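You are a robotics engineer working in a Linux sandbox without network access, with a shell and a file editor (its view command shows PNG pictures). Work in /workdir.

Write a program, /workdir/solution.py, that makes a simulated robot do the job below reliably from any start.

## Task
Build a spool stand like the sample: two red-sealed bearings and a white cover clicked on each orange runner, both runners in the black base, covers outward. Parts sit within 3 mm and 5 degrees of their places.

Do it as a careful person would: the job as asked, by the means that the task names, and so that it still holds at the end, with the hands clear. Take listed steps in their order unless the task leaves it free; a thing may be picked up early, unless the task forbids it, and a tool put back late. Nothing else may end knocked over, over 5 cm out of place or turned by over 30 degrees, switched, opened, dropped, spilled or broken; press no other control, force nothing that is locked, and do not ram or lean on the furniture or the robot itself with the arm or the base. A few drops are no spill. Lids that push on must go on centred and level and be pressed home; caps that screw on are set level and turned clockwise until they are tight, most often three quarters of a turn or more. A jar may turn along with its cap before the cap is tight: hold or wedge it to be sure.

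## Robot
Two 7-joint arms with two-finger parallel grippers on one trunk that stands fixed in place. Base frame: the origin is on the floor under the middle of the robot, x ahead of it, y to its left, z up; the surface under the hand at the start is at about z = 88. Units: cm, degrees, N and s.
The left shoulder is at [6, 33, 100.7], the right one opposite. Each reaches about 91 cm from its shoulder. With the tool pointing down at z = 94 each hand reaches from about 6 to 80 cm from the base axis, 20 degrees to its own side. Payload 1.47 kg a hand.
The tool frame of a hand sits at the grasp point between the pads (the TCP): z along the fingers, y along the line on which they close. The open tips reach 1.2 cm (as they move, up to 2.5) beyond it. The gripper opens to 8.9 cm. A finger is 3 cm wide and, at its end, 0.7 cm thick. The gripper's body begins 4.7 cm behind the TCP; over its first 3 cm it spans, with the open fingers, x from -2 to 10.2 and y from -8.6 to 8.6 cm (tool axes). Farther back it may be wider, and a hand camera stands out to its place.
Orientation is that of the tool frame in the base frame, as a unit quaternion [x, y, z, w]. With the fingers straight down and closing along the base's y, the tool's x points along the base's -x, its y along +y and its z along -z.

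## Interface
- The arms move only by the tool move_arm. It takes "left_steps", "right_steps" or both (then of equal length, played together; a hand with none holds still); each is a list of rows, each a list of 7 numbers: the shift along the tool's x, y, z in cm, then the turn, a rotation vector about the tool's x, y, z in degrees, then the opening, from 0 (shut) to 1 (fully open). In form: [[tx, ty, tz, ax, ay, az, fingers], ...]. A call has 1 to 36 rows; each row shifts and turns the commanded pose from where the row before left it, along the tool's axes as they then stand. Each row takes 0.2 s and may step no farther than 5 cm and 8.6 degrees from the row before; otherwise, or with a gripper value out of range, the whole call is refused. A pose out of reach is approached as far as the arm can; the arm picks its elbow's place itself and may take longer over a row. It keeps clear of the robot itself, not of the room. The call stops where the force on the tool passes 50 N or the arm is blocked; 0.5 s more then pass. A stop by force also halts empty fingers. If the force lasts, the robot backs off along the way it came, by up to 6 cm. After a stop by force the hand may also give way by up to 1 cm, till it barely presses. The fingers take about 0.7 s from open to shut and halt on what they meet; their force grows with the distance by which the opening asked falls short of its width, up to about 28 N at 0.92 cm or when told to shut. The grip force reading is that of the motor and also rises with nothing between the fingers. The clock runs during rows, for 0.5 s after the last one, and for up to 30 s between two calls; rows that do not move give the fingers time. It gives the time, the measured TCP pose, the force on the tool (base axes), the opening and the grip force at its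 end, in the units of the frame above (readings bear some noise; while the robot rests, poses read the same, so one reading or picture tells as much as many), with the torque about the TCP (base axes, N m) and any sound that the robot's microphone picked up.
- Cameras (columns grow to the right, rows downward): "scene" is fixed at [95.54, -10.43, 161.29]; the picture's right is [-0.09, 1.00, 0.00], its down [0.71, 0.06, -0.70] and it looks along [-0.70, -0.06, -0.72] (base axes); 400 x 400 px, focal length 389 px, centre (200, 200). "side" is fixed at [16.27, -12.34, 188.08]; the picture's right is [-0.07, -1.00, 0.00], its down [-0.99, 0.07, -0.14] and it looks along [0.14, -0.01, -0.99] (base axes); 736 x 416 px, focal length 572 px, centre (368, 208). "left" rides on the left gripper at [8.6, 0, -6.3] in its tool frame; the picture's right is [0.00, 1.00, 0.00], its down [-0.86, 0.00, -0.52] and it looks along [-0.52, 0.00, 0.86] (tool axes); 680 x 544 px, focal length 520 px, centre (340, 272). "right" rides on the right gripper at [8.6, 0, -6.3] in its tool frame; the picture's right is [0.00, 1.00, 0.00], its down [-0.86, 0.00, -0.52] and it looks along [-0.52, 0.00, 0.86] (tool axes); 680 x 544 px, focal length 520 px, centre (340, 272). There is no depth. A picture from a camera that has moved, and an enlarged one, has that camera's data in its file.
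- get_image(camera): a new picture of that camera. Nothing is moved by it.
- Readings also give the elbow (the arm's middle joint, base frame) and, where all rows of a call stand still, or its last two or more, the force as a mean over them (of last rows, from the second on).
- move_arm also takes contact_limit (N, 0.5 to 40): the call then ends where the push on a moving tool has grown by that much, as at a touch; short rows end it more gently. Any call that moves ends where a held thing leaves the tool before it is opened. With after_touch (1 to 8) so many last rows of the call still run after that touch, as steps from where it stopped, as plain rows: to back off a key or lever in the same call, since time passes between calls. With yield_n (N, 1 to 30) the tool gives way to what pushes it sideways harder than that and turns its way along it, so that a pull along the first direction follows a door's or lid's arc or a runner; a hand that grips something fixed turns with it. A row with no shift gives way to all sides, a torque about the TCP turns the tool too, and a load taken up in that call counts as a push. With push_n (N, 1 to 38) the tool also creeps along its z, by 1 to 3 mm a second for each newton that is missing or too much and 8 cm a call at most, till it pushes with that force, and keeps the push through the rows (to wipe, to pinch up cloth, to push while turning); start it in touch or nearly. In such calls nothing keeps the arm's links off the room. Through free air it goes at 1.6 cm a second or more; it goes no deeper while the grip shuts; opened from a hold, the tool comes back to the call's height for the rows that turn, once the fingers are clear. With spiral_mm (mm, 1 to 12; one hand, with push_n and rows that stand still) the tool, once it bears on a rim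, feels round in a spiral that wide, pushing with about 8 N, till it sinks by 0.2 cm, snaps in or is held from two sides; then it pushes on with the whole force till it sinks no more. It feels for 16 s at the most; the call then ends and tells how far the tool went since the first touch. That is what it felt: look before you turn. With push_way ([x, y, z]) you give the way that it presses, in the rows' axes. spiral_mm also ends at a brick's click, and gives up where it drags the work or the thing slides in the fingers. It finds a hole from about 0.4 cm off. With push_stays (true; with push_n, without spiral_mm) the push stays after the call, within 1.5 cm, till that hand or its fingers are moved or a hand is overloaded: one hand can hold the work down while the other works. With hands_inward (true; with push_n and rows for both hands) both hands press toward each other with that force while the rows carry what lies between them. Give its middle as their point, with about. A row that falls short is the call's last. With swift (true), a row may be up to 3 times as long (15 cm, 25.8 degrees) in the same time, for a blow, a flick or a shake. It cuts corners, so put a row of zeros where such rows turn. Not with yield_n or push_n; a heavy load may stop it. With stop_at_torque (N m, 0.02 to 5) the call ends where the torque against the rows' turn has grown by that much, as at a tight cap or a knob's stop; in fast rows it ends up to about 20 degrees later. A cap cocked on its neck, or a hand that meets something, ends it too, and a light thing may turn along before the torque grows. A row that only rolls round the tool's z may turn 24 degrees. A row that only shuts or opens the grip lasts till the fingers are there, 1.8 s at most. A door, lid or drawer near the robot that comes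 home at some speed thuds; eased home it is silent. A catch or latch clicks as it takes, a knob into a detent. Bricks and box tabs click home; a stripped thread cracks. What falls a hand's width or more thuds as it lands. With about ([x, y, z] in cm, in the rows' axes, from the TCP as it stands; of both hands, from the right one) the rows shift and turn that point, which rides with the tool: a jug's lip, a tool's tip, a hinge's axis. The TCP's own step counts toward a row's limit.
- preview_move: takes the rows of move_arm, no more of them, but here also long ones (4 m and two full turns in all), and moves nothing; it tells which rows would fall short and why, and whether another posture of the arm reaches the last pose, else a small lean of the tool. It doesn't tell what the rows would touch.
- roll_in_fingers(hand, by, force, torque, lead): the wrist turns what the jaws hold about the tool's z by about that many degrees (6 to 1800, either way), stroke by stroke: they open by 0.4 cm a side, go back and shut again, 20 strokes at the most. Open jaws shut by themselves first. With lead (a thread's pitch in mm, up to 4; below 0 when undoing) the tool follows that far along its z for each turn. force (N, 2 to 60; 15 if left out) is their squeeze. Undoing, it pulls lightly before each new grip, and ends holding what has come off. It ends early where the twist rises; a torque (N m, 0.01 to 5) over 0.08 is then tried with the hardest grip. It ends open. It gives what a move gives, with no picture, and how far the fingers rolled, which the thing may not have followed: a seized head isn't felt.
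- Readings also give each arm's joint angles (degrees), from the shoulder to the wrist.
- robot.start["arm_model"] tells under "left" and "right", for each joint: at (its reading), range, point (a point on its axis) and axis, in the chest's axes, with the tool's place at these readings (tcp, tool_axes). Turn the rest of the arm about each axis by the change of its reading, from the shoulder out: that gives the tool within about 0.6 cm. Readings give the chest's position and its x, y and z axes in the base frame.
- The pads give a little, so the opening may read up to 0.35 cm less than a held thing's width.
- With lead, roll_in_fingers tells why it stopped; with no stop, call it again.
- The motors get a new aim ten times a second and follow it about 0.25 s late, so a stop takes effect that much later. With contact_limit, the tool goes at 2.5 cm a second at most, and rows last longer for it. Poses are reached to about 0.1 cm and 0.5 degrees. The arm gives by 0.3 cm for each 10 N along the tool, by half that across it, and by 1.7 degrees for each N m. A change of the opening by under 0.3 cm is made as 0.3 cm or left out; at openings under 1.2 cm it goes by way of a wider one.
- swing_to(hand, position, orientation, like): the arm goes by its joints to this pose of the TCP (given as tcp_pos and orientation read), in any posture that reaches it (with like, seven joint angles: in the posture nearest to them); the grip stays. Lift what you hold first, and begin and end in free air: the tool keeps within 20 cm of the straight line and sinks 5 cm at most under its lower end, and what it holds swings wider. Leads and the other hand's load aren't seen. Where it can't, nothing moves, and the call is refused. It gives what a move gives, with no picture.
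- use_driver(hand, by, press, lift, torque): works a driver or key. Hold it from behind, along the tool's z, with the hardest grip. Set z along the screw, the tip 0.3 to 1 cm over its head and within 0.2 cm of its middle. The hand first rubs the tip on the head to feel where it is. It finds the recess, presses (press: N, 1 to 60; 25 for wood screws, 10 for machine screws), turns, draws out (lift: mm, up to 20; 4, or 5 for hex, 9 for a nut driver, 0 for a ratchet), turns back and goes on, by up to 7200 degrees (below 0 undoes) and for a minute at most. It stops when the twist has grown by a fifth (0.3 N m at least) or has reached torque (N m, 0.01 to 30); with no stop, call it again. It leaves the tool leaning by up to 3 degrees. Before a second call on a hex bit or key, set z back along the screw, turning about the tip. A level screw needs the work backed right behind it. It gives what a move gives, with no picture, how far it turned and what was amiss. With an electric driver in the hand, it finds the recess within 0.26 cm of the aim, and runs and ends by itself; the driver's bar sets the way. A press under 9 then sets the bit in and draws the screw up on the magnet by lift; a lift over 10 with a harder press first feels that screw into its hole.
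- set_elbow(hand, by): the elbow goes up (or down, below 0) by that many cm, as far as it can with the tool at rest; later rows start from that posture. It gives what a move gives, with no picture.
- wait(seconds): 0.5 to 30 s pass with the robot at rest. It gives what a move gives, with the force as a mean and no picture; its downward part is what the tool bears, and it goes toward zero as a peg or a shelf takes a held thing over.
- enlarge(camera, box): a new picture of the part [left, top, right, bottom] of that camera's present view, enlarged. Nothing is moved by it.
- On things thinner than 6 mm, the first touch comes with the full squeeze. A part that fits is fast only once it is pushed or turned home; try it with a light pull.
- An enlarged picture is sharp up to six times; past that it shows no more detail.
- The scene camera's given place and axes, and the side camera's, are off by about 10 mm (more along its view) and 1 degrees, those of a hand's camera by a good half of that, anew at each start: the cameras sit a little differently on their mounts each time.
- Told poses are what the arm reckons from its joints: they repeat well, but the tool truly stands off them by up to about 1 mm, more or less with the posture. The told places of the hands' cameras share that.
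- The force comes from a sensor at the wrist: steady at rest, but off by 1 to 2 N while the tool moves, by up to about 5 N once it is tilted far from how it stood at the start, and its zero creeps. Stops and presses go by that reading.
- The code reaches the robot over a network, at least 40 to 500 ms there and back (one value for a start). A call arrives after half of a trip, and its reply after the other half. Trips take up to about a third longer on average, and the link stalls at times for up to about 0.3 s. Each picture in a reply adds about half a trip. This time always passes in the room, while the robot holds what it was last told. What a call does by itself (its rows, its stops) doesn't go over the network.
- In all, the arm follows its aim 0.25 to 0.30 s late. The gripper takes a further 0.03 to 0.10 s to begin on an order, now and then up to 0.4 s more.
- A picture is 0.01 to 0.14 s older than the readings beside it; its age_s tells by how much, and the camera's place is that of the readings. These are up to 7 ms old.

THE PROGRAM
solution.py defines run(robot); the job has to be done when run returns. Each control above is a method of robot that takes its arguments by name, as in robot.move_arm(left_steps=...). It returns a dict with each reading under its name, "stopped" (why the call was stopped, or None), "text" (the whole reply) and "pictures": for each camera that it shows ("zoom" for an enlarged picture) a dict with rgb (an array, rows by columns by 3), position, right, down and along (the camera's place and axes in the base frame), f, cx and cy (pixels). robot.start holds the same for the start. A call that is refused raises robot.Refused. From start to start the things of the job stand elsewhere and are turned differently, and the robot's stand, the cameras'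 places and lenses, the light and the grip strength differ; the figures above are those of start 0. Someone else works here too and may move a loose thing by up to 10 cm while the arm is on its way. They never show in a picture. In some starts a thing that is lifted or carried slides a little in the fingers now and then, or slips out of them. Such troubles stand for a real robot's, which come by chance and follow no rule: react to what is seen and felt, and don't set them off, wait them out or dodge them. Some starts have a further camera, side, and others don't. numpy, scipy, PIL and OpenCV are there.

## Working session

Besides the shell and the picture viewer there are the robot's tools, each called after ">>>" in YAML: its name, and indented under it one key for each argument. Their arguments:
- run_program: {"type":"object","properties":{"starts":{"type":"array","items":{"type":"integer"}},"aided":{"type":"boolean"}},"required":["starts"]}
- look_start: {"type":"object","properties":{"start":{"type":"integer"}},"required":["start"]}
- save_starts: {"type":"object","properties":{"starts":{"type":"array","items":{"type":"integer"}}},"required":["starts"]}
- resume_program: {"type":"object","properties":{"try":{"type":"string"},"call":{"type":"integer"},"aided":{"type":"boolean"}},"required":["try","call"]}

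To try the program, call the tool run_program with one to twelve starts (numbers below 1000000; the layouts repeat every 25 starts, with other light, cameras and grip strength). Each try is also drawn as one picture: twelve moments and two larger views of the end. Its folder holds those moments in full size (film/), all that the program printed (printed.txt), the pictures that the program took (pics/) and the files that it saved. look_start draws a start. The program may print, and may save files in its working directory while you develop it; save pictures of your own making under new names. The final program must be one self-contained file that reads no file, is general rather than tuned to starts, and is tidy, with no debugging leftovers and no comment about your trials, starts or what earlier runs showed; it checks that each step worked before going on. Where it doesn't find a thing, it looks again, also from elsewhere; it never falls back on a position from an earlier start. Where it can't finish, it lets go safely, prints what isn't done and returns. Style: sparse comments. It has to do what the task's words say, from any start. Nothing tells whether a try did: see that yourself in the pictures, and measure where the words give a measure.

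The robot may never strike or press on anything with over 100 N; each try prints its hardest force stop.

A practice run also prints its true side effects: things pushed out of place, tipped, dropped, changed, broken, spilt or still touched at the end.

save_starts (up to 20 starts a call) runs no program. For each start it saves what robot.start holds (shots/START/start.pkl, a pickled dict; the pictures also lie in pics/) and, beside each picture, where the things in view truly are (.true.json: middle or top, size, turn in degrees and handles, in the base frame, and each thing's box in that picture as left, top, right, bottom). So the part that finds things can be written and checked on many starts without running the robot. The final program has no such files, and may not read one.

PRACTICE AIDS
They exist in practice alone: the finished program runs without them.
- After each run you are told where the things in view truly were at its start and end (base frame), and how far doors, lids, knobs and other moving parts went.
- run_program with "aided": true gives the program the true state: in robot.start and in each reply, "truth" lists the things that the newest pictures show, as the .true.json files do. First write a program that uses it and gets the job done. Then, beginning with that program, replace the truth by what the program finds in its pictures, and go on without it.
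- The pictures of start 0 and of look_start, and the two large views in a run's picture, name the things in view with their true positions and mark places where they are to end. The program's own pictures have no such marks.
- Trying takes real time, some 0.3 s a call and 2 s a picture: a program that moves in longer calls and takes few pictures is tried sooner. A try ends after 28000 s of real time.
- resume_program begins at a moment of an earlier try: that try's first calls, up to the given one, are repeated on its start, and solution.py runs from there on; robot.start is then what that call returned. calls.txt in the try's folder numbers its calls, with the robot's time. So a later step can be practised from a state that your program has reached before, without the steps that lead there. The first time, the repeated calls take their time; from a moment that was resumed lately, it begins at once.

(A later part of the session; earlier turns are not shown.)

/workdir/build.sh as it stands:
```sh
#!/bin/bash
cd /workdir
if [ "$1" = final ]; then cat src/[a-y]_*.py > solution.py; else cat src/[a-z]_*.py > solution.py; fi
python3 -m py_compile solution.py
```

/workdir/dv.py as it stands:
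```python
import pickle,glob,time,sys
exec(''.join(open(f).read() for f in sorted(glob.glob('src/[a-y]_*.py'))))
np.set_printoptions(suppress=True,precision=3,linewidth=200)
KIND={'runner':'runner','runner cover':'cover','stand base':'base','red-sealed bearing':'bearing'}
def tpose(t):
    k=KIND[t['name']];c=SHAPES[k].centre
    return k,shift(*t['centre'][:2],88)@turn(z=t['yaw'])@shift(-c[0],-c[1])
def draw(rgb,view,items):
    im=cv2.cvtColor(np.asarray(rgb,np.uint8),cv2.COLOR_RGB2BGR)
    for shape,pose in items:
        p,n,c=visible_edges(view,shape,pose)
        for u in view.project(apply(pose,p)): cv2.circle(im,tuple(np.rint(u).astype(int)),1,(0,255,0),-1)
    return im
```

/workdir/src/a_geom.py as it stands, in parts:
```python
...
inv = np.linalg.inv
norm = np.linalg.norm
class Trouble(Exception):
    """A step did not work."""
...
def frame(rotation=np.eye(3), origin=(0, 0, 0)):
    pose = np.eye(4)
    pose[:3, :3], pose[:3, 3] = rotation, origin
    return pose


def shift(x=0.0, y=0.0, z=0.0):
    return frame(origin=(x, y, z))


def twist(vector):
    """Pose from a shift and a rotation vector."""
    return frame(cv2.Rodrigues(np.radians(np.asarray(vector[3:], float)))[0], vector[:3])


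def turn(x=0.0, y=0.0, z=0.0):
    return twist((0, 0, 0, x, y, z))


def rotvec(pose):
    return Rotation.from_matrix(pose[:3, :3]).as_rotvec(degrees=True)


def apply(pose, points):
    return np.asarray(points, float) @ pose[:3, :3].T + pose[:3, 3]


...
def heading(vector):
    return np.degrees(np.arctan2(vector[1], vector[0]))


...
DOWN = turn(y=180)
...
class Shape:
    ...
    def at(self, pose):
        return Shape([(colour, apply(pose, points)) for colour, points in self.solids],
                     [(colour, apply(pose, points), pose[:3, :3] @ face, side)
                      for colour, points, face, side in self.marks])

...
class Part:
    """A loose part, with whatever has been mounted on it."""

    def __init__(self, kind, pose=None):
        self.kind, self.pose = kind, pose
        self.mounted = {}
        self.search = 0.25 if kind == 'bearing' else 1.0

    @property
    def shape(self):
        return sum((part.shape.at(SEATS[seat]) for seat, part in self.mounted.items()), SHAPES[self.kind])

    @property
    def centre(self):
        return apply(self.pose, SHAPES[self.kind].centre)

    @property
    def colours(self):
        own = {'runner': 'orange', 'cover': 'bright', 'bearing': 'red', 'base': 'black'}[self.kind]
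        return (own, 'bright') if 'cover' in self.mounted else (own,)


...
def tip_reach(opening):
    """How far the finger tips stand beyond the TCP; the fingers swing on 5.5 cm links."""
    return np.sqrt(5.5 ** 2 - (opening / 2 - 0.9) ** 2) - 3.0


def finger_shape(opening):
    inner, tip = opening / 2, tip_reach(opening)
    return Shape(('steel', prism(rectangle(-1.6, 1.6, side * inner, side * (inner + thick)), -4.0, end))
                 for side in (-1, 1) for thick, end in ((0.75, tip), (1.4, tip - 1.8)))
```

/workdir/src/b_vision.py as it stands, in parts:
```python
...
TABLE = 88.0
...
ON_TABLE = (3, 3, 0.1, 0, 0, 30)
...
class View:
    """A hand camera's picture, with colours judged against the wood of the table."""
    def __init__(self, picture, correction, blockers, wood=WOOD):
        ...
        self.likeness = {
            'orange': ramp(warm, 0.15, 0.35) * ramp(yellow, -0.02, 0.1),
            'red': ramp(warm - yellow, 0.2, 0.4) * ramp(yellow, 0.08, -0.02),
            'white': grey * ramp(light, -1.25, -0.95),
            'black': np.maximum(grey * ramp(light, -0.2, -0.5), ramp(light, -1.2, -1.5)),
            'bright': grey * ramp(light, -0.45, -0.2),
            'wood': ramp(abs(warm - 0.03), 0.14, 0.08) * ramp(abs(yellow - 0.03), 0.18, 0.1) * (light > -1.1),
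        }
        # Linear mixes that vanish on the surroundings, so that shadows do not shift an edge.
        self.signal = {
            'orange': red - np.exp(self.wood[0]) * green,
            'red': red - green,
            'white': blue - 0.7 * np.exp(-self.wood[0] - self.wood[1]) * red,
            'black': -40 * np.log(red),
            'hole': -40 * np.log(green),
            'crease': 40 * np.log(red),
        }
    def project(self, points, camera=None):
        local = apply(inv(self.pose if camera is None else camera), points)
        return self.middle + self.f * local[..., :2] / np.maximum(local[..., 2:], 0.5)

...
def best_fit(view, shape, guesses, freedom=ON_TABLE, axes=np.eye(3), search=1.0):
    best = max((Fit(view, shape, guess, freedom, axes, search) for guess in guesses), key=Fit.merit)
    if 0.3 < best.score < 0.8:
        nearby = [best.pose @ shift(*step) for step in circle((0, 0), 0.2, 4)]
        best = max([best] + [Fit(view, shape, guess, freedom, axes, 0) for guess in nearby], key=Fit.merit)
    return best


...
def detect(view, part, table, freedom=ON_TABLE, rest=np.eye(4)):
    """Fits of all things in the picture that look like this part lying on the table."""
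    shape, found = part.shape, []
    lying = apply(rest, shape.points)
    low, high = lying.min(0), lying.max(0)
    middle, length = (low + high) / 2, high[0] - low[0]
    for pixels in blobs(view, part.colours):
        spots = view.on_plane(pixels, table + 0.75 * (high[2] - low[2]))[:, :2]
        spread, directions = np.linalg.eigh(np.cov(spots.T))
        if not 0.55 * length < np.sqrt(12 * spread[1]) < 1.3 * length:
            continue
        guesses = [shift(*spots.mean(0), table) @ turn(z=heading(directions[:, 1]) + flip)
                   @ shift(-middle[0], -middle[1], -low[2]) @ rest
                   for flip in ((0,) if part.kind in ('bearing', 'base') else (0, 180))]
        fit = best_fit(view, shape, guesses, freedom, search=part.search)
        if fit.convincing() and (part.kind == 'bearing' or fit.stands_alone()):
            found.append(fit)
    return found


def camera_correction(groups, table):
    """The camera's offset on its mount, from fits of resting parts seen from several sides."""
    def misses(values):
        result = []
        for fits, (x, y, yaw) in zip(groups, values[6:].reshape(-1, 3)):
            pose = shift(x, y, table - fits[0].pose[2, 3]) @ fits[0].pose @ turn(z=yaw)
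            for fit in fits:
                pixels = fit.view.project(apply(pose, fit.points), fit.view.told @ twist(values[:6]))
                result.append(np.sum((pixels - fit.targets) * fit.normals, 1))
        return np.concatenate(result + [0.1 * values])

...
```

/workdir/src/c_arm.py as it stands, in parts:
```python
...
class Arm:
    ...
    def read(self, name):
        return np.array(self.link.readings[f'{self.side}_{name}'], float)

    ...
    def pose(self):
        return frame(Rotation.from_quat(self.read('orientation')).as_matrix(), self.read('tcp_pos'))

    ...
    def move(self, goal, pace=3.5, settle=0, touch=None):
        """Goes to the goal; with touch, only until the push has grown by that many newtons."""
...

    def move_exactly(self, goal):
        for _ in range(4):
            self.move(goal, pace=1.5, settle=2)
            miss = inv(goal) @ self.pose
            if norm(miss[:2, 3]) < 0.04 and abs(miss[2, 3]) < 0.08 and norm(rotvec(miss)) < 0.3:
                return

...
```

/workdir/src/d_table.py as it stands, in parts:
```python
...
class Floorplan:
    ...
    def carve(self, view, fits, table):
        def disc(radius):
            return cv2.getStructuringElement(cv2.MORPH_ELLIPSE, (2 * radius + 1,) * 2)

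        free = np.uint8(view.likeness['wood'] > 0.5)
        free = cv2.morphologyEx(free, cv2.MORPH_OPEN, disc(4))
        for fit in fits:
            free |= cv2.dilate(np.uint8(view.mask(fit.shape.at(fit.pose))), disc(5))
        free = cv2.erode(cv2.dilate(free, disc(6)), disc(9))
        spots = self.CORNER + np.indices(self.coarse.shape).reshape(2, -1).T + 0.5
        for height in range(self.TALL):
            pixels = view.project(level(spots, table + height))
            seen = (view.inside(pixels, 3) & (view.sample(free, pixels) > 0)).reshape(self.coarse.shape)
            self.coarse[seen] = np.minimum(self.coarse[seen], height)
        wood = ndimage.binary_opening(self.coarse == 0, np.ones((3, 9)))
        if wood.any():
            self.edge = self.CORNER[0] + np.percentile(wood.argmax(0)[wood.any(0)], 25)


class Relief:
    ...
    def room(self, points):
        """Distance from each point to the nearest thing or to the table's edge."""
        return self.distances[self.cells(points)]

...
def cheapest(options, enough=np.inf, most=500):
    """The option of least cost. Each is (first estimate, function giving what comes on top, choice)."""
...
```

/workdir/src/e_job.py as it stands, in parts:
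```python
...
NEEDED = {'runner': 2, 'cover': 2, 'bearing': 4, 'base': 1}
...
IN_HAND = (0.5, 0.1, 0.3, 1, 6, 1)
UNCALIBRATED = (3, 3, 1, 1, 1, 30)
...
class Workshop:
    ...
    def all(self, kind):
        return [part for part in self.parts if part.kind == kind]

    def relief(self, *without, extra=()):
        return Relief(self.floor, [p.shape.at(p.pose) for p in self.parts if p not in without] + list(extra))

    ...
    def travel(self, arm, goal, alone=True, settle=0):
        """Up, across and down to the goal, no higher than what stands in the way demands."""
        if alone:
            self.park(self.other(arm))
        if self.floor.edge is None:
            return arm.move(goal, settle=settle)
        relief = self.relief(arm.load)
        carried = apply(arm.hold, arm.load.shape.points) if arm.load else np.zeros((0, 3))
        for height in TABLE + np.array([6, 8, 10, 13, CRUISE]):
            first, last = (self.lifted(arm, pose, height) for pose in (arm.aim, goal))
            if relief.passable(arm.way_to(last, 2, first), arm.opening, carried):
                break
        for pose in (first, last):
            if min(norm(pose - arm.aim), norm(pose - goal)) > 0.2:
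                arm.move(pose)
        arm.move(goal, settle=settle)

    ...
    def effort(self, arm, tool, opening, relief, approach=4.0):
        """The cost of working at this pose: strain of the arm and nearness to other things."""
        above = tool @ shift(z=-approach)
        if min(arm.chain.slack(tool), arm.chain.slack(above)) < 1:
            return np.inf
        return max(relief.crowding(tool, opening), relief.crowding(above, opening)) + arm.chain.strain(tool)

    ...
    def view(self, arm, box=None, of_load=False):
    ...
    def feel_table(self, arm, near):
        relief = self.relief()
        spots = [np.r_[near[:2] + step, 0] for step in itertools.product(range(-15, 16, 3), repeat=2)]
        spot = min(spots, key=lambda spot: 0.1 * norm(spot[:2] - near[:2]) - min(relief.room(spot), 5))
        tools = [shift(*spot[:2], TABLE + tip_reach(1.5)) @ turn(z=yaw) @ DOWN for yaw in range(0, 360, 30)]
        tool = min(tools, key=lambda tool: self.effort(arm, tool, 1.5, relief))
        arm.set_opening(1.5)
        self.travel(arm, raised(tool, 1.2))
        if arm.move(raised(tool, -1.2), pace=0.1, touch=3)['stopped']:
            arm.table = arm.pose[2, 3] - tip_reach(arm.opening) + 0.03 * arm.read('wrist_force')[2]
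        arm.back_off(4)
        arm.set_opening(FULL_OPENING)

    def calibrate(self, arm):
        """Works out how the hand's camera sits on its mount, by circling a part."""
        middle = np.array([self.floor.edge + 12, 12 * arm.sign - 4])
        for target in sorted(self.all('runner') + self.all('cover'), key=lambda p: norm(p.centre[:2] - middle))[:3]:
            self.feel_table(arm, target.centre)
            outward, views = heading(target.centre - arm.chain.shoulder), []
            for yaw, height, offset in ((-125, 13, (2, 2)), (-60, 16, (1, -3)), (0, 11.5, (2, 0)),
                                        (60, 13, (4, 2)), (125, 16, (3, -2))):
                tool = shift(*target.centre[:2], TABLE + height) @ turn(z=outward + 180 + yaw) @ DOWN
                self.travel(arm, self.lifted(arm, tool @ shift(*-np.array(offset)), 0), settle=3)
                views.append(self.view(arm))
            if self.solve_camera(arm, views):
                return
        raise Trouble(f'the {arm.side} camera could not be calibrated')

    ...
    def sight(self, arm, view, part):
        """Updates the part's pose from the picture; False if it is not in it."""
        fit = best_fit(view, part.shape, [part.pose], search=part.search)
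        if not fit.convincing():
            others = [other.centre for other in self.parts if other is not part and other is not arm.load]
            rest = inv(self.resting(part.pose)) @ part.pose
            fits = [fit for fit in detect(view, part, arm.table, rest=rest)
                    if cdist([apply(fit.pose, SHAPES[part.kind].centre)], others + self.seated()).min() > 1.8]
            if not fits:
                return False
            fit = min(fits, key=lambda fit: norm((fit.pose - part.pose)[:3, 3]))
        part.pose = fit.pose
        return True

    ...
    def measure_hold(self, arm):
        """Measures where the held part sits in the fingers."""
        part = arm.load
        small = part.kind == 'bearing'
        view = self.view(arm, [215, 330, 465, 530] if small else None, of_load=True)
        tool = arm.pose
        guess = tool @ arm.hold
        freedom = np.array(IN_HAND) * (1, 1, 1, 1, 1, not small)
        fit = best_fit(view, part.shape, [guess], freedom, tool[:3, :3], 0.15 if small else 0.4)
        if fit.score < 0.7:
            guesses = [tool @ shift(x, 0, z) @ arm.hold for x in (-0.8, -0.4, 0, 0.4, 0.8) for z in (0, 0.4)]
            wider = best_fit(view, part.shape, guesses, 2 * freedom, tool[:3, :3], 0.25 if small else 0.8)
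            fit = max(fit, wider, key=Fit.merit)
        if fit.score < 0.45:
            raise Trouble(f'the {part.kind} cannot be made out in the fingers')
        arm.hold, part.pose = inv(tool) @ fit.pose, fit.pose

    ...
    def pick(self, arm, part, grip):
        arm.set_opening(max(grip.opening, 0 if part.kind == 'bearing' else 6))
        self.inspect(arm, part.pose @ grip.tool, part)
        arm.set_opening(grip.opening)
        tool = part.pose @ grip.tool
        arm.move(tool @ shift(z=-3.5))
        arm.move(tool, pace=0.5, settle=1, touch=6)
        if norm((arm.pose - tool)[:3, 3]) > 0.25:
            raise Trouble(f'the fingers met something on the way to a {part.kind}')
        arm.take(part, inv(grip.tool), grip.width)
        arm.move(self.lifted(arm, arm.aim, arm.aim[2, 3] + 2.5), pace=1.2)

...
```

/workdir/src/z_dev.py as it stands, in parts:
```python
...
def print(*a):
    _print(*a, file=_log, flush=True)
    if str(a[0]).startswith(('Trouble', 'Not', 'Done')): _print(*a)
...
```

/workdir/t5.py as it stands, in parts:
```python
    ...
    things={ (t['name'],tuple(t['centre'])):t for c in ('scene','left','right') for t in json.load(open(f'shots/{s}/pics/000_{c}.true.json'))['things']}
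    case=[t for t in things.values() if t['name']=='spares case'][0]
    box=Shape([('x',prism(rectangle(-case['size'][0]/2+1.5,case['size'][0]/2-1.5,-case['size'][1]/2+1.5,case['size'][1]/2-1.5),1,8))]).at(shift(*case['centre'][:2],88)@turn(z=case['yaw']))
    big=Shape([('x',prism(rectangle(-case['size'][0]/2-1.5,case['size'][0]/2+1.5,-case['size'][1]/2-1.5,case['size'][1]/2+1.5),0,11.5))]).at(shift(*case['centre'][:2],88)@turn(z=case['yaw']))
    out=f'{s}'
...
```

```bash
cd /workdir && python3 - <<'E'
s=open('t5.py').read()
s=s.replace("    case=[t for t in things.values() if t['name']=='spares case'][0]","    case=[t for t in things.values() if t['name']=='spares case']\n    if not case: print(s, sorted({t['name'] for t in things.values()})); continue\n    case=case[0]")
open('t5.py','w').write(s)
E
python3 t5.py
```

```text
0 | l case n 2487 [-1.06 -0.73] wood [-0.83 -0.55] | r case n    0  wood [-0.63 -0.51]
1 ['red-sealed bearing', 'runner', 'runner cover', 'stand base']
2 | l case n  293 [-1.07 -0.96] wood [-0.48 -0.31] | r case n    0  wood [-0.91 -0.46]
3 ['red-sealed bearing', 'runner', 'runner cover', 'stand base']
4 | l case n    3  wood [-0.45 -0.22] | r case n    0  wood [-0.68 -0.41]
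5 ['red-sealed bearing', 'runner', 'runner cover', 'stand base']
6 | l case n  351 [-1.06 -1.01] wood [-0.82 -0.4 ] | r case n    0  wood [-0.9  -0.47]
7 ['red-sealed bearing', 'runner', 'runner cover', 'stand base']
8 ['red-sealed bearing', 'runner', 'runner cover', 'stand base']
9 ['red-sealed bearing', 'runner', 'runner cover', 'sample stand', 'spares case latch', 'spares case lid', 'stand base']
10 ['red-sealed bearing', 'runner', 'runner cover', 'stand base']
11 ['red-sealed bearing', 'runner', 'runner cover', 'stand base']
12 ['red-sealed bearing', 'runner', 'runner cover', 'stand base']
13 ['red-sealed bearing', 'runner', 'runner cover', 'sample stand', 'stand base']
14 | l case n   22  wood [-0.71 -0.37] | r case n    0  wood [-0.92 -0.52]
15 ['red-sealed bearing', 'runner', 'runner cover', 'stand base']
16 | l case n  266 [-1.08 -1.03] wood [-0.8  -0.48] | r case n    0  wood [-0.92 -0.49]
17 | l case n    2  wood [-0.8  -0.36] | r case n    0  wood [-0.98 -0.53]
18 | l case n 1594 [-0.94 -0.82] wood [-0.88 -0.51] | r case n    0  wood [-0.84 -0.45]
19 | l case n  209 [-1.09 -1.06] wood [-0.67 -0.35] | r case n    0  wood [-0.94 -0.53]
20 ['red-sealed bearing', 'runner', 'runner cover', 'sample stand', 'stand base']
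21 ['red-sealed bearing', 'runner', 'runner cover', 'sample stand', 'stand base']
22 | l case n    0  wood [-0.46 -0.24] | r case n    0  wood [-0.67 -0.38]
23 ['red-sealed bearing', 'runner', 'runner cover', 'sample stand', 'spares case latch', 'stand base']
24 ['red-sealed bearing', 'runner', 'runner cover', 'stand base']
```

```bash
cd /workdir && python3 - <<'E'
import re
def sub(f,a,b,n=1):
    s=open(f).read(); assert a in s,(f,a); open(f,'w').write(s.replace(a,b,n))
sub('src/b_vision.py',"""        # Linear mixes""","""        self.lit = light > -0.65
        # Linear mixes""")
sub('src/d_table.py',"free = np.uint8(view.likeness['wood'] > 0.5)","free = np.uint8((view.likeness['wood'] > 0.5) & view.lit)")
sub('src/e_job.py',"""        arm.move(goal, settle=settle)

    def lifted""","""        if goal[2, 3] < min(arm.aim[2, 3] - 1, TABLE + 8):
            arm.approach(goal, settle=settle)
        else:
            arm.move(goal, settle=settle)

    def lifted""")
sub('src/c_arm.py',"""    def move_exactly""","""    def approach(self, goal, pace=0.5, settle=0):
        \"\"\"Goes to a goal near other things, slowly enough to stop at a touch.\"\"\"
        if self.move(goal, pace, settle, touch=7)['stopped'] and norm((self.pose - goal)[:3, 3]) > 0.25:
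            raise Trouble(f'the {self.side} hand met something on its way')

    def move_exactly""")
sub('src/e_job.py',"""        arm.move(tool @ shift(z=-3.5))
        arm.move(tool, pace=0.5, settle=1, touch=6)
        if norm((arm.pose - tool)[:3, 3]) > 0.25:
            raise Trouble(f'the fingers met something on the way to a {part.kind}')
""","""        arm.move(tool @ shift(z=-5))
        arm.approach(tool, settle=1)
""")
E
cat > sub.py <<'E'
def sub(f,a,b,n=1):
    f='/workdir/src/'+[x for x in __import__('os').listdir('/workdir/src') if x.startswith(f)][0]
    s=open(f).read(); assert a in s,(f,a); open(f,'w').write(s.replace(a,b,n))
E
./build.sh
```

```text
(no output)
```

>>> run_program:
  starts: [2]

```text
start 2: the program ran to its end; ended at 156 s after 66 calls; force stops 0; side effects: none; picture: runs/008_start2/film.png
truly, at the start (base frame, cm): stand base middle [53.0, -19.1, 88.7], turned -1.0 degrees; runner middle [33.6, 19.6, 89.1], turned -127.0 degrees; red-sealed bearing middle [33.7, -18.5, 88.3], turned 28.0 degrees; red-sealed bearing middle [49.3, 2.9, 88.3], turned 44.0 degrees; runner middle [45.4, 13.3, 89.1], turned -108.0 degrees; red-sealed bearing middle [39.6, -18.3, 88.3], turned 5.0 degrees; red-sealed bearing middle [39.1, 2.9, 88.3], turned 96.0 degrees; runner cover middle [42.4, -3.9, 88.5], turned -7.0 degrees; runner cover middle [57.8, -6.5, 88.5], turned -3.0 degrees; sample stand middle [39.6, -39.4, 90.8], turned -146.0 degrees; spares case latch middle [60.6, 22.0, 96.5], slid to 0.0 (shut 0.0, open 2.6); spares case lid middle [66.6, 17.7, 97.7], turned to -0.0 degrees (shut 0.0, open 96.0); spares case middle [66.4, 17.9, 92.4], turned -125.0 degrees; printer door middle [79.3, 2.9, 105.3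], turned to 57.1 degrees (shut 0.0, open 100.0)
truly, at the end (base frame, cm): stand base middle [53.0, -19.1, 88.7], turned -1.0 degrees; runner middle [33.6, 19.6, 89.1], turned -127.0 degrees; red-sealed bearing middle [33.7, -18.5, 88.3], turned 28.0 degrees; red-sealed bearing middle [49.3, 2.9, 88.3], turned 44.0 degrees; runner middle [45.4, 13.3, 89.1], turned -108.0 degrees; red-sealed bearing middle [39.6, -18.3, 88.3], turned 5.0 degrees; red-sealed bearing middle [39.1, 2.9, 88.3], turned 96.0 degrees; runner cover middle [42.4, -3.9, 88.5], turned -7.0 degrees; runner cover middle [57.8, -6.5, 88.5], turned -3.0 degrees; spares case latch middle [60.6, 22.0, 96.5], slid to 0.0 (shut 0.0, open 2.6); spares case middle [66.4, 17.9, 92.4], turned -125.0 degrees; spares case lid middle [66.6, 17.7, 97.7], turned to -0.0 degrees (shut 0.0, open 96.0); steel parts dish middle [68.5, 41.5, 90.1], turned -90.0 degrees; blue plug middle [34.7, 49.9, 88.5], turned -90.0 degrees; round rubber mat middle [81.0, 5.4, 88.2], turned -90.0 degrees; printer door middle [79.3, 2.9, 105.3], turned to 57.1 degrees (shut 0.0, open 100.0)
truly, parts that move: spares case latch slides from 0 (shut) to 26 (open) mm: 0 at the start, 0 to 0 on the way, 0 at the end; spares case lid turns from 0 (shut) to 96 (open) degrees: -0 at the start, -0 to -0 on the way, -0 at the end; printer door turns from 0 (shut) to 100 (open) degrees: 57.1 at the start, 57.1 to 57.1 on the way, 57.1 at the end; black screwdriver trigger slides from 0 (shut) to 5 (open) mm: -0 at the start, -0 to -0 on the way, -0 at the end
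Not finished: the right arm fell short: None
calls 66 cpu 23
```

```bash
cd /workdir && tail -n +9 runs/008_start2/log.txt | cut -c1-200
```

```text
> take_stock 
  edge 27.0 base(53.26,-18.91,88.00 y178.8 t0.0) runner(43.30,14.11,88.00 y-108.3 t0.0) cover(41.40,-5.41,88.00 y-6.8 t0.0) runner(33.15,20.18,88.00 y-126.9 t0.0) cover(58.01,-8.22,88.00 y-2.6 t0.0) b
> calibrate L
      #11 29.0 move_ l (48.89,9.98,120.12 y-0.0 t148.9) F[-0.8, -0.1, 1.6] w1.48 j3=32 j7=29 ez130   
      #12 31.5 move_ l (50.36,22.69,94.02 y60.0 t179.7) F[0.1, -0.3, 0.0] w1.48 j3=28 j7=72 ez130   
      #13 33.2 move_ l (50.55,22.71,91.67 y59.8 t179.7) F[0.1, 0.0, 0.0] w1.48 j3=28 j7=73 ez130 7  
      #14 36.6 move_ l (50.52,22.70,90.50 y59.8 t179.7) F[-0.1, -0.2, 0.6] w1.48 j3=28 j7=74 ez130 3 TOUCH 
      #15 37.8 move_ l (50.48,22.75,94.47 y59.9 t179.6) F[0.0, 0.1, 0.1] w1.48 j3=28 j7=72 ez130   
      #16 39.3 move_ l (50.50,22.75,94.47 y59.9 t179.6) F[0.1, -0.1, -0.1] w8.88 j3=28 j7=72 ez130   
      #17 40.2 move_ l (50.51,22.67,96.03 y59.9 t179.6) F[0.0, -0.2, 0.1] w8.88 j3=27 j7=72 ez130   
      #18 46.9 move_ l (47.25,12.93,101.03 y-151.4 t180.0) F[-0.1, -0.1, -0.1] w8.88 j3=25 j7=-127 ez130   
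      #20 50.2 move_ l (41.45,14.52,103.99 y-86.5 t179.9) F[0.2, -0.2, -0.1] w8.88 j3=30 j7=-67 ez130   
      #22 53.3 move_ l (42.72,14.57,99.56 y-26.8 t179.8) F[-0.1, -0.1, 0.2] w8.88 j3=38 j7=-9 ez130   
      #24 56.5 move_ l (40.08,13.18,100.99 y33.6 t179.8) F[-0.1, 0.2, 0.0] w8.88 j3=46 j7=48 ez129   
      #26 59.8 move_ l (46.96,11.07,104.01 y98.5 t179.9) F[-0.2, 0.0, 0.1] w8.88 j3=72 j7=118 ez130   
  cam [-0.22  0.28  0.96] [-0.41 -0.17  0.18] table 88.02
> calibrate R
      #28 67.1 move_ r (29.99,-35.06,114.03 y0.0 t179.8) F[-0.2, -0.2, -0.3] w1.48 j3=17 j7=-23 ez125   
      #29 70.4 move_ l (30.01,35.03,113.90 y-0.0 t179.6) F[0.1, -0.2, 0.1] w8.88 j3=5 j7=-10 ez126   
      #30 73.1 move_ r (35.53,-9.50,94.01 y29.9 t179.7) F[0.3, -0.5, -0.3] w1.48 j3=60 j7=-18 ez126   
      #31 74.8 move_ r (35.60,-9.60,91.71 y30.0 t180.0) F[0.1, 0.0, 0.2] w1.48 j3=63 j7=-18 ez127 7  
      #32 78.2 move_ r (35.60,-9.69,90.53 y30.0 t180.0) F[0.1, -0.2, 0.2] w1.45 j3=65 j7=-19 ez127 3 TOUCH 
      #33 79.5 move_ r (35.60,-9.65,94.56 y30.0 t179.9) F[-0.2, -0.3, -0.4] w1.48 j3=59 j7=-18 ez126   
      #34 81.0 move_ r (35.61,-9.65,94.54 y30.0 t179.9) F[0.0, -0.1, 0.1] w8.88 j3=59 j7=-18 ez126   
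      #35 85.3 move_ r (43.42,-1.41,100.97 y-85.1 t179.6) F[-0.1, -0.1, -0.2] w8.88 j3=79 j7=91 ez121   
      #37 88.6 move_ r (39.62,-6.01,103.95 y-20.5 t179.6) F[0.2, -0.2, -0.4] w8.88 j3=66 j7=31 ez125   
      #39 91.7 move_ r (40.09,-4.86,99.48 y39.5 t179.9) F[0.1, -0.1, -0.2] w8.88 j3=70 j7=-17 ez129   
      #41 94.8 move_ r (40.34,-7.83,100.95 y99.2 t179.7) F[0.1, -0.1, -0.1] w8.88 j3=54 j7=-76 ez129   
      #43 98.2 move_ r (44.99,-2.50,103.98 y164.6 t179.7) F[0.0, -0.2, -0.4] w8.88 j3=58 j7=-123 ez130   
      #45 104.5 move_ r (44.99,-2.51,103.99 y164.6 t179.7) F[0.2, -0.2, -0.1] w1.45 j3=58 j7=-123 ez130   
      #46 111.6 move_ r (58.03,2.63,94.14 y-90.1 t179.8) F[0.1, -0.2, 0.2] w1.45 j3=16 j7=130 ez122   
      #47 113.3 move_ r (58.17,2.53,91.65 y-90.0 t179.7) F[-0.1, -0.5, -0.4] w1.45 j3=15 j7=130 ez122 7  
      #48 117.0 move_ r (58.18,2.59,90.51 y-90.0 t179.6) F[-0.1, -0.3, 0.5] w1.48 j3=15 j7=130 ez122 3 TOUCH 
      #49 118.3 move_ r (58.11,2.59,94.53 y-90.0 t179.6) F[0.2, -0.3, -0.5] w1.45 j3=15 j7=129 ez122   
      #50 119.8 move_ r (58.16,2.57,94.51 y-90.0 t179.4) F[0.1, -0.1, -0.3] w8.88 j3=15 j7=129 ez122   
      #51 121.5 move_ r (58.17,2.52,97.96 y-90.0 t179.4) F[0.2, -0.2, -0.3] w8.88 j3=15 j7=129 ez122   
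      #52 123.4 move_ r (60.41,-4.65,100.91 y-98.0 t179.5) F[0.1, -0.1, -0.4] w8.88 j3=12 j7=129 ez124   
      #54 127.5 move_ r (55.59,-8.38,104.06 y-32.9 t179.7) F[0.3, -0.2, -0.2] w8.88 j3=20 j7=63 ez128   
      #56 130.6 move_ r (56.24,-7.27,99.46 y27.2 t179.8) F[-0.2, -0.5, -0.1] w8.88 j3=30 j7=7 ez127   
      #58 133.7 move_ r (55.90,-10.25,101.03 y86.9 t180.0) F[0.2, -0.1, -0.2] w8.88 j3=37 j7=-55 ez128   
      #60 137.0 move_ r (61.66,-6.05,104.03 y152.0 t179.7) F[-0.2, -0.2, -0.3] w8.88 j3=43 j7=-115 ez122   
      #62 142.7 move_ r (61.66,-6.05,104.03 y152.0 t179.7) F[0.0, -0.1, -0.3] w1.48 j3=43 j7=-114 ez122   
      #63 145.3 move_ r (48.02,19.59,97.98 y-179.9 t179.9) F[-0.6, 0.1, 0.0] w1.45 j3=43 j7=-117 ez115   
      #64 148.6 move_ r (50.01,21.95,92.96 y180.0 t179.6) F[0.2, -0.4, 0.4] w1.45 j3=37 j7=-122 ez108 7  
      #65 155.1 move_ r (50.28,22.42,90.52 y180.0 t179.6) F[0.1, -0.3, -0.1] w1.48 j3=38 j7=-122 ez107 3 TOUCH 
      #66 156.1 move_ r (50.15,22.34,91.11 y180.0 t179.5) F[0.0, -0.2, -0.3] w1.45 j3=38 j7=-122 ez108   
Not finished: the right arm fell short: None
```

```bash
cd /workdir && ls runs/008_start2/pics/*.png | tr '\n' ' '; cat >> dv.py <<'E'
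import json
from PIL import Image
def load(p):
    p=p[:-4] if p.endswith('.png') else p
    j=json.load(open(p+'.json')); j['rgb']=np.array(Image.open(p+'.png').convert('RGB')); return j
CAMT=frame(Rotation.from_matrix(np.column_stack([[0,1,0],[-.856,0,-.517],[-.517,0,.856]])).as_matrix(),(8.6,0,-6.3))
def mkview(p,corr=np.eye(4),opening=8.88):
    pic=load(p); v=View(pic,corr,finger_shape(8).at(shift(z=500))); v.blockers=finger_shape(opening).at(v.told@inv(CAMT)); v.picture=pic; return v
E
cat > t6.py <<'E'
from dv import *
fs=sorted(glob.glob('runs/008_start2/pics/*_right.png'))[3:8]
views=[mkview(f) for f in fs]
corr=np.eye(4)
for freedom in (UNCALIBRATED, (1, 1, 0.2, 0.2, 0.2, 10)):
    groups=[]
    for view in views:
        view.pose=view.told@corr
        for kind in NEEDED:
          for fit in detect(view,Part(kind),88.03,freedom):
            print(kind,fit.pose[:3,3],round(heading(fit.pose[:3,0]),1),round(fit.score,2),fit.count)
            group = next((g for g in groups if norm((g[0].pose - fit.pose)[:2, 3]) < 2.1), None)
            groups.append([fit]) if group is None else group.append(fit)
        print()
    groups=[g for g in groups if len(g)>1]; print([len(g) for g in groups])
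    corr,miss=camera_correction(groups,88.03); print(corr[:3,3],rotvec(corr),miss)
E
python3 t6.py
```

```text
runs/008_start2/pics/000_left.png runs/008_start2/pics/000_right.png runs/008_start2/pics/000_scene.png runs/008_start2/pics/000_side.png runs/008_start2/pics/005_right.png runs/008_start2/pics/007_right.png runs/008_start2/pics/011_left.png runs/008_start2/pics/013_left.png runs/008_start2/pics/025_left.png runs/008_start2/pics/027_left.png runs/008_start2/pics/030_left.png runs/008_start2/pics/032_left.png runs/008_start2/pics/035_left.png runs/008_start2/pics/048_right.png runs/008_start2/pics/050_right.png runs/008_start2/pics/053_right.png runs/008_start2/pics/055_right.png runs/008_start2/pics/058_right.png runs/008_start2/pics/070_right.png runs/008_start2/pics/073_right.png runs/008_start2/pics/075_right.png runs/008_start2/pics/077_right.png runs/008_start2/pics/080_right.png runner [44.155 13.585 87.642] -108.2 0.99 176
cover [42.134 -5.871 87.555] -7.1 0.92 215
bearing [49.314  2.733 87.613] 55.2 1.0 105
bearing [39.065  2.793 87.46 ] 102.7 1.0 104

cover [42.364 -5.739 87.556] -7.1 0.9 190
bearing [49.554  2.82  87.678] 77.5 1.0 114
bearing [ 39.796 -18.439  87.424] -163.7 1.0 118
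bearing [ 33.84  -18.668  87.377] -166.4 1.0 112
bearing [39.297  2.907 87.523] 130.2 1.0 105

cover [42.424 -5.518 87.52 ] -7.1 0.88 217
bearing [39.383  3.052 87.573] 132.0 1.0 116
bearing [ 39.896 -18.129  87.586] -139.2 0.98 56
bearing [ 33.849 -18.56   87.408] -178.9 1.0 89

cover [42.219 -5.366 87.506] -7.1 0.89 216
bearing [ 33.735 -18.325  87.536] 59.3 1.0 97
bearing [ 39.667 -18.115  87.506] 81.1 1.0 94

cover [42.03  -5.571 87.428] -7.1 0.89 258
cover [57.612 -8.222 87.507] -2.6 1.0 203
bearing [49.154  3.054 87.522] -142.6 1.0 107
base [ 52.945 -19.111  87.448] 178.9 0.83 246

[5, 3, 3, 3, 3]
[-0.225  0.549 -0.236] [0.3   0.407 0.231] 12.768940282992153
runner [44.2   13.805 87.997] -108.3 0.99 177
cover [42.172 -5.622 88.017] -7.2 0.92 216
bearing [49.362  2.996 87.974] 56.8 1.0 105
bearing [39.123  3.014 87.961] 130.0 1.0 104

cover [42.159 -5.617 87.963] -7.0 0.91 191
bearing [49.352  2.966 88.012] 57.9 1.0 115
bearing [ 39.601 -18.312  88.008] 47.8 1.0 118
bearing [ 33.67  -18.53   87.982] -142.3 1.0 111
bearing [39.116  2.989 87.947] 137.0 1.0 105

cover [42.18  -5.629 87.988] -7.2 0.87 213
bearing [39.126  2.953 87.969] 91.8 1.0 116
bearing [ 39.631 -18.278  88.018] -140.7 1.0 45
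bearing [ 33.68  -18.551  87.937] 117.1 1.0 89

cover [42.194 -5.618 88.007] -7.2 0.89 216
bearing [ 33.729 -18.516  87.929] 65.0 1.0 97
bearing [ 39.639 -18.305  87.942] 141.7 1.0 94

cover [42.236 -5.666 87.878] -7.1 0.89 256
cover [57.766 -8.299 87.929] -2.6 1.0 203
bearing [49.366  2.952 88.003] -135.3 1.0 107
base [ 53.157 -19.212  87.718] 178.9 0.99 207

[5, 3, 3, 3, 3]
[-0.3    0.595 -0.237] [0.408 0.629 0.173] 12.741100403796894
```

```bash
cd /workdir && python3 - <<'E'
from sub import sub
sub('b',"""        guesses = [shift(*spots.mean(0), table) @ turn(z=heading(directions[:, 1]) + flip)
                   @ shift(-middle[0], -middle[1], -low[2]) @ rest
                   for flip in ((0,) if part.kind in ('bearing', 'base') else (0, 180))]
        fit = best_fit(view, shape, guesses, freedom, search=part.search)
""","""        yaw = heading(directions[:, 1])
        guesses = [shift(*spots.mean(0), table) @ turn(z=yaw) @ shift(-middle[0], -middle[1], -low[2]) @ rest
                   for yaw in {'bearing': (0,), 'base': (yaw,)}.get(part.kind, (yaw, yaw + 180))]
        fit = best_fit(view, shape, guesses, part.limited(freedom), search=part.search)
""")
sub('a',"""    @property
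    def colours(self):""","""    def limited(self, freedom):
        \"\"\"A bearing's turn about its own axis does not show.\"\"\"
        return np.array(freedom) * (1, 1, 1, 1, 1, self.kind != 'bearing')

    @property
    def colours(self):""")
sub('b',"""                pixels = fit.view.project(apply(pose, fit.points), fit.view.told @ twist(values[:6]))
""","""                flip = turn(z=180 * (pose[:3, 0] @ fit.pose[:3, 0] < 0))
                pixels = fit.view.project(apply(pose @ flip, fit.points), fit.view.told @ twist(values[:6]))
""")
sub('e',"freedom = np.array(IN_HAND) * (1, 1, 1, 1, 1, not small)","freedom = part.limited(IN_HAND)")
sub('e',"fit = best_fit(view, part.shape, [part.pose], search=part.search)","fit = best_fit(view, part.shape, [part.pose], part.limited(ON_TABLE), search=part.search)")
sub('e',"""        spot = min(spots, key=lambda spot: 0.1 * norm(spot[:2] - near[:2]) - min(relief.room(spot), 5))
        tools = [shift(*spot[:2], TABLE + tip_reach(1.5)) @ turn(z=yaw) @ DOWN for yaw in range(0, 360, 30)]
        tool = min(tools, key=lambda tool: self.effort(arm, tool, 1.5, relief))
""","""        tools = [(0.1 * norm(spot - near[:2]) + max(5 - relief.room(spot), 0),
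                  shift(*spot, TABLE + tip_reach(1.5)) @ turn(z=heading(spot - arm.chain.shoulder[:2]) + 180) @ DOWN)
                 for spot in spots]
        tool, _ = cheapest((cost, lambda tool=tool: self.effort(arm, tool, 1.5, relief), tool) for cost, tool in tools)
""")
sub('e',"spots = [np.r_[near[:2] + step, 0] for step","spots = [near[:2] + step for step")
sub('e',"""        for target in sorted(self.all('runner') + self.all('cover'), key=lambda p: norm(p.centre[:2] - middle))[:3]:
            self.feel_table(arm, target.centre)
""","""        targets = sorted(self.all('runner') + self.all('cover'), key=lambda part: norm(part.centre[:2] - middle))
        self.feel_table(arm, middle)
        for target in targets[:3]:
""")
E
python3 t6.py | grep -A1 '^\['; ./build.sh
```

```text
[5, 3, 3, 3, 3]
[-0.168  0.472 -0.264] [0.094 0.19  0.429] 0.6293948826077573
runner [44.288 13.754 88.098] -108.5 1.0 178
--
[5, 3, 3, 3, 3]
[-0.169  0.485 -0.274] [0.114 0.19  0.433] 0.6130593009251504
```

>>> run_program:
  starts: [2]

```text
start 2: the program ran to its end; ended at 517 s after 273 calls; force stops 0; side effects: none; picture: runs/009_start2/film.png
truly, at the start (base frame, cm): stand base middle [53.0, -19.1, 88.7], turned -1.0 degrees; runner middle [33.6, 19.6, 89.1], turned -127.0 degrees; red-sealed bearing middle [33.7, -18.5, 88.3], turned 28.0 degrees; red-sealed bearing middle [49.3, 2.9, 88.3], turned 44.0 degrees; runner middle [45.4, 13.3, 89.1], turned -108.0 degrees; red-sealed bearing middle [39.6, -18.3, 88.3], turned 5.0 degrees; red-sealed bearing middle [39.1, 2.9, 88.3], turned 96.0 degrees; runner cover middle [42.4, -3.9, 88.5], turned -7.0 degrees; runner cover middle [57.8, -6.5, 88.5], turned -3.0 degrees; sample stand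 middle [39.6, -39.4, 90.8], turned -146.0 degrees; spares case latch middle [60.6, 22.0, 96.5], slid to 0.0 (shut 0.0, open 2.6); spares case lid middle [66.6, 17.7, 97.7], turned to -0.0 degrees (shut 0.0, open 96.0); spares case middle [66.4, 17.9, 92.4], turned -125.0 degrees; printer door middle [79.3, 2.9, 105.3], turned to 57.1 degrees (shut 0.0, open 100.0)
truly, at the end (base frame, cm): stand base middle [52.7, -19.2, 88.7], turned -1.0 degrees; runner middle [52.7, -17.2, 90.8], turned 179.0 degrees; red-sealed bearing middle [45.4, 9.2, 89.2], turned 22.0 degrees; red-sealed bearing middle [48.5, -16.9, 92.4], turned -1.0 degrees; runner middle [44.8, 13.7, 89.1], turned -105.0 degrees; red-sealed bearing middle [47.6, 17.3, 89.2], turned -81.0 degrees; red-sealed bearing middle [56.9, -17.2, 92.4], turned -1.0 degrees; runner cover middle [52.7, -16.1, 91.3], turned 179.0 degrees; runner cover middle [45.4, 13.6, 90.2], turned -105.0 degrees; printed pulley middle [71.0, -22.0, 88.5], turned -90.0 degrees; printed pulley middle [69.5, -26.2, 88.5], turned -90.0 degrees; ball bearing middle [72.8, -31.2, 88.3], turned -90.0 degrees; sample stand middle [39.6, -39.4, 90.8], turned -146.0 degrees; ball bearing middle [71.3, -35.4, 88.3], turned -90.0 degrees; black fan duct middle [76.6, -4.7, 90.2], turned -99.0 degrees; blue plug middle [34.7, 49.9, 88.5], turned -90.0 degrees
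truly, parts that move: spares case latch slides from 0 (shut) to 26 (open) mm: 0 at the start, 0 to 0 on the way, 0 at the end; spares case lid turns from 0 (shut) to 96 (open) degrees: -0 at the start, -0 to -0 on the way, -0 at the end; printer door turns from 0 (shut) to 100 (open) degrees: 57.1 at the start, 57.1 to 57.1 on the way, 57.1 at the end
Trouble: a cover slipped out of the left hand
Trouble: a cover has moved
Trouble: the left arm fell short: None
Trouble: the right arm fell short: None
Not finished: the right arm fell short: None
calls 273 cpu 43
```

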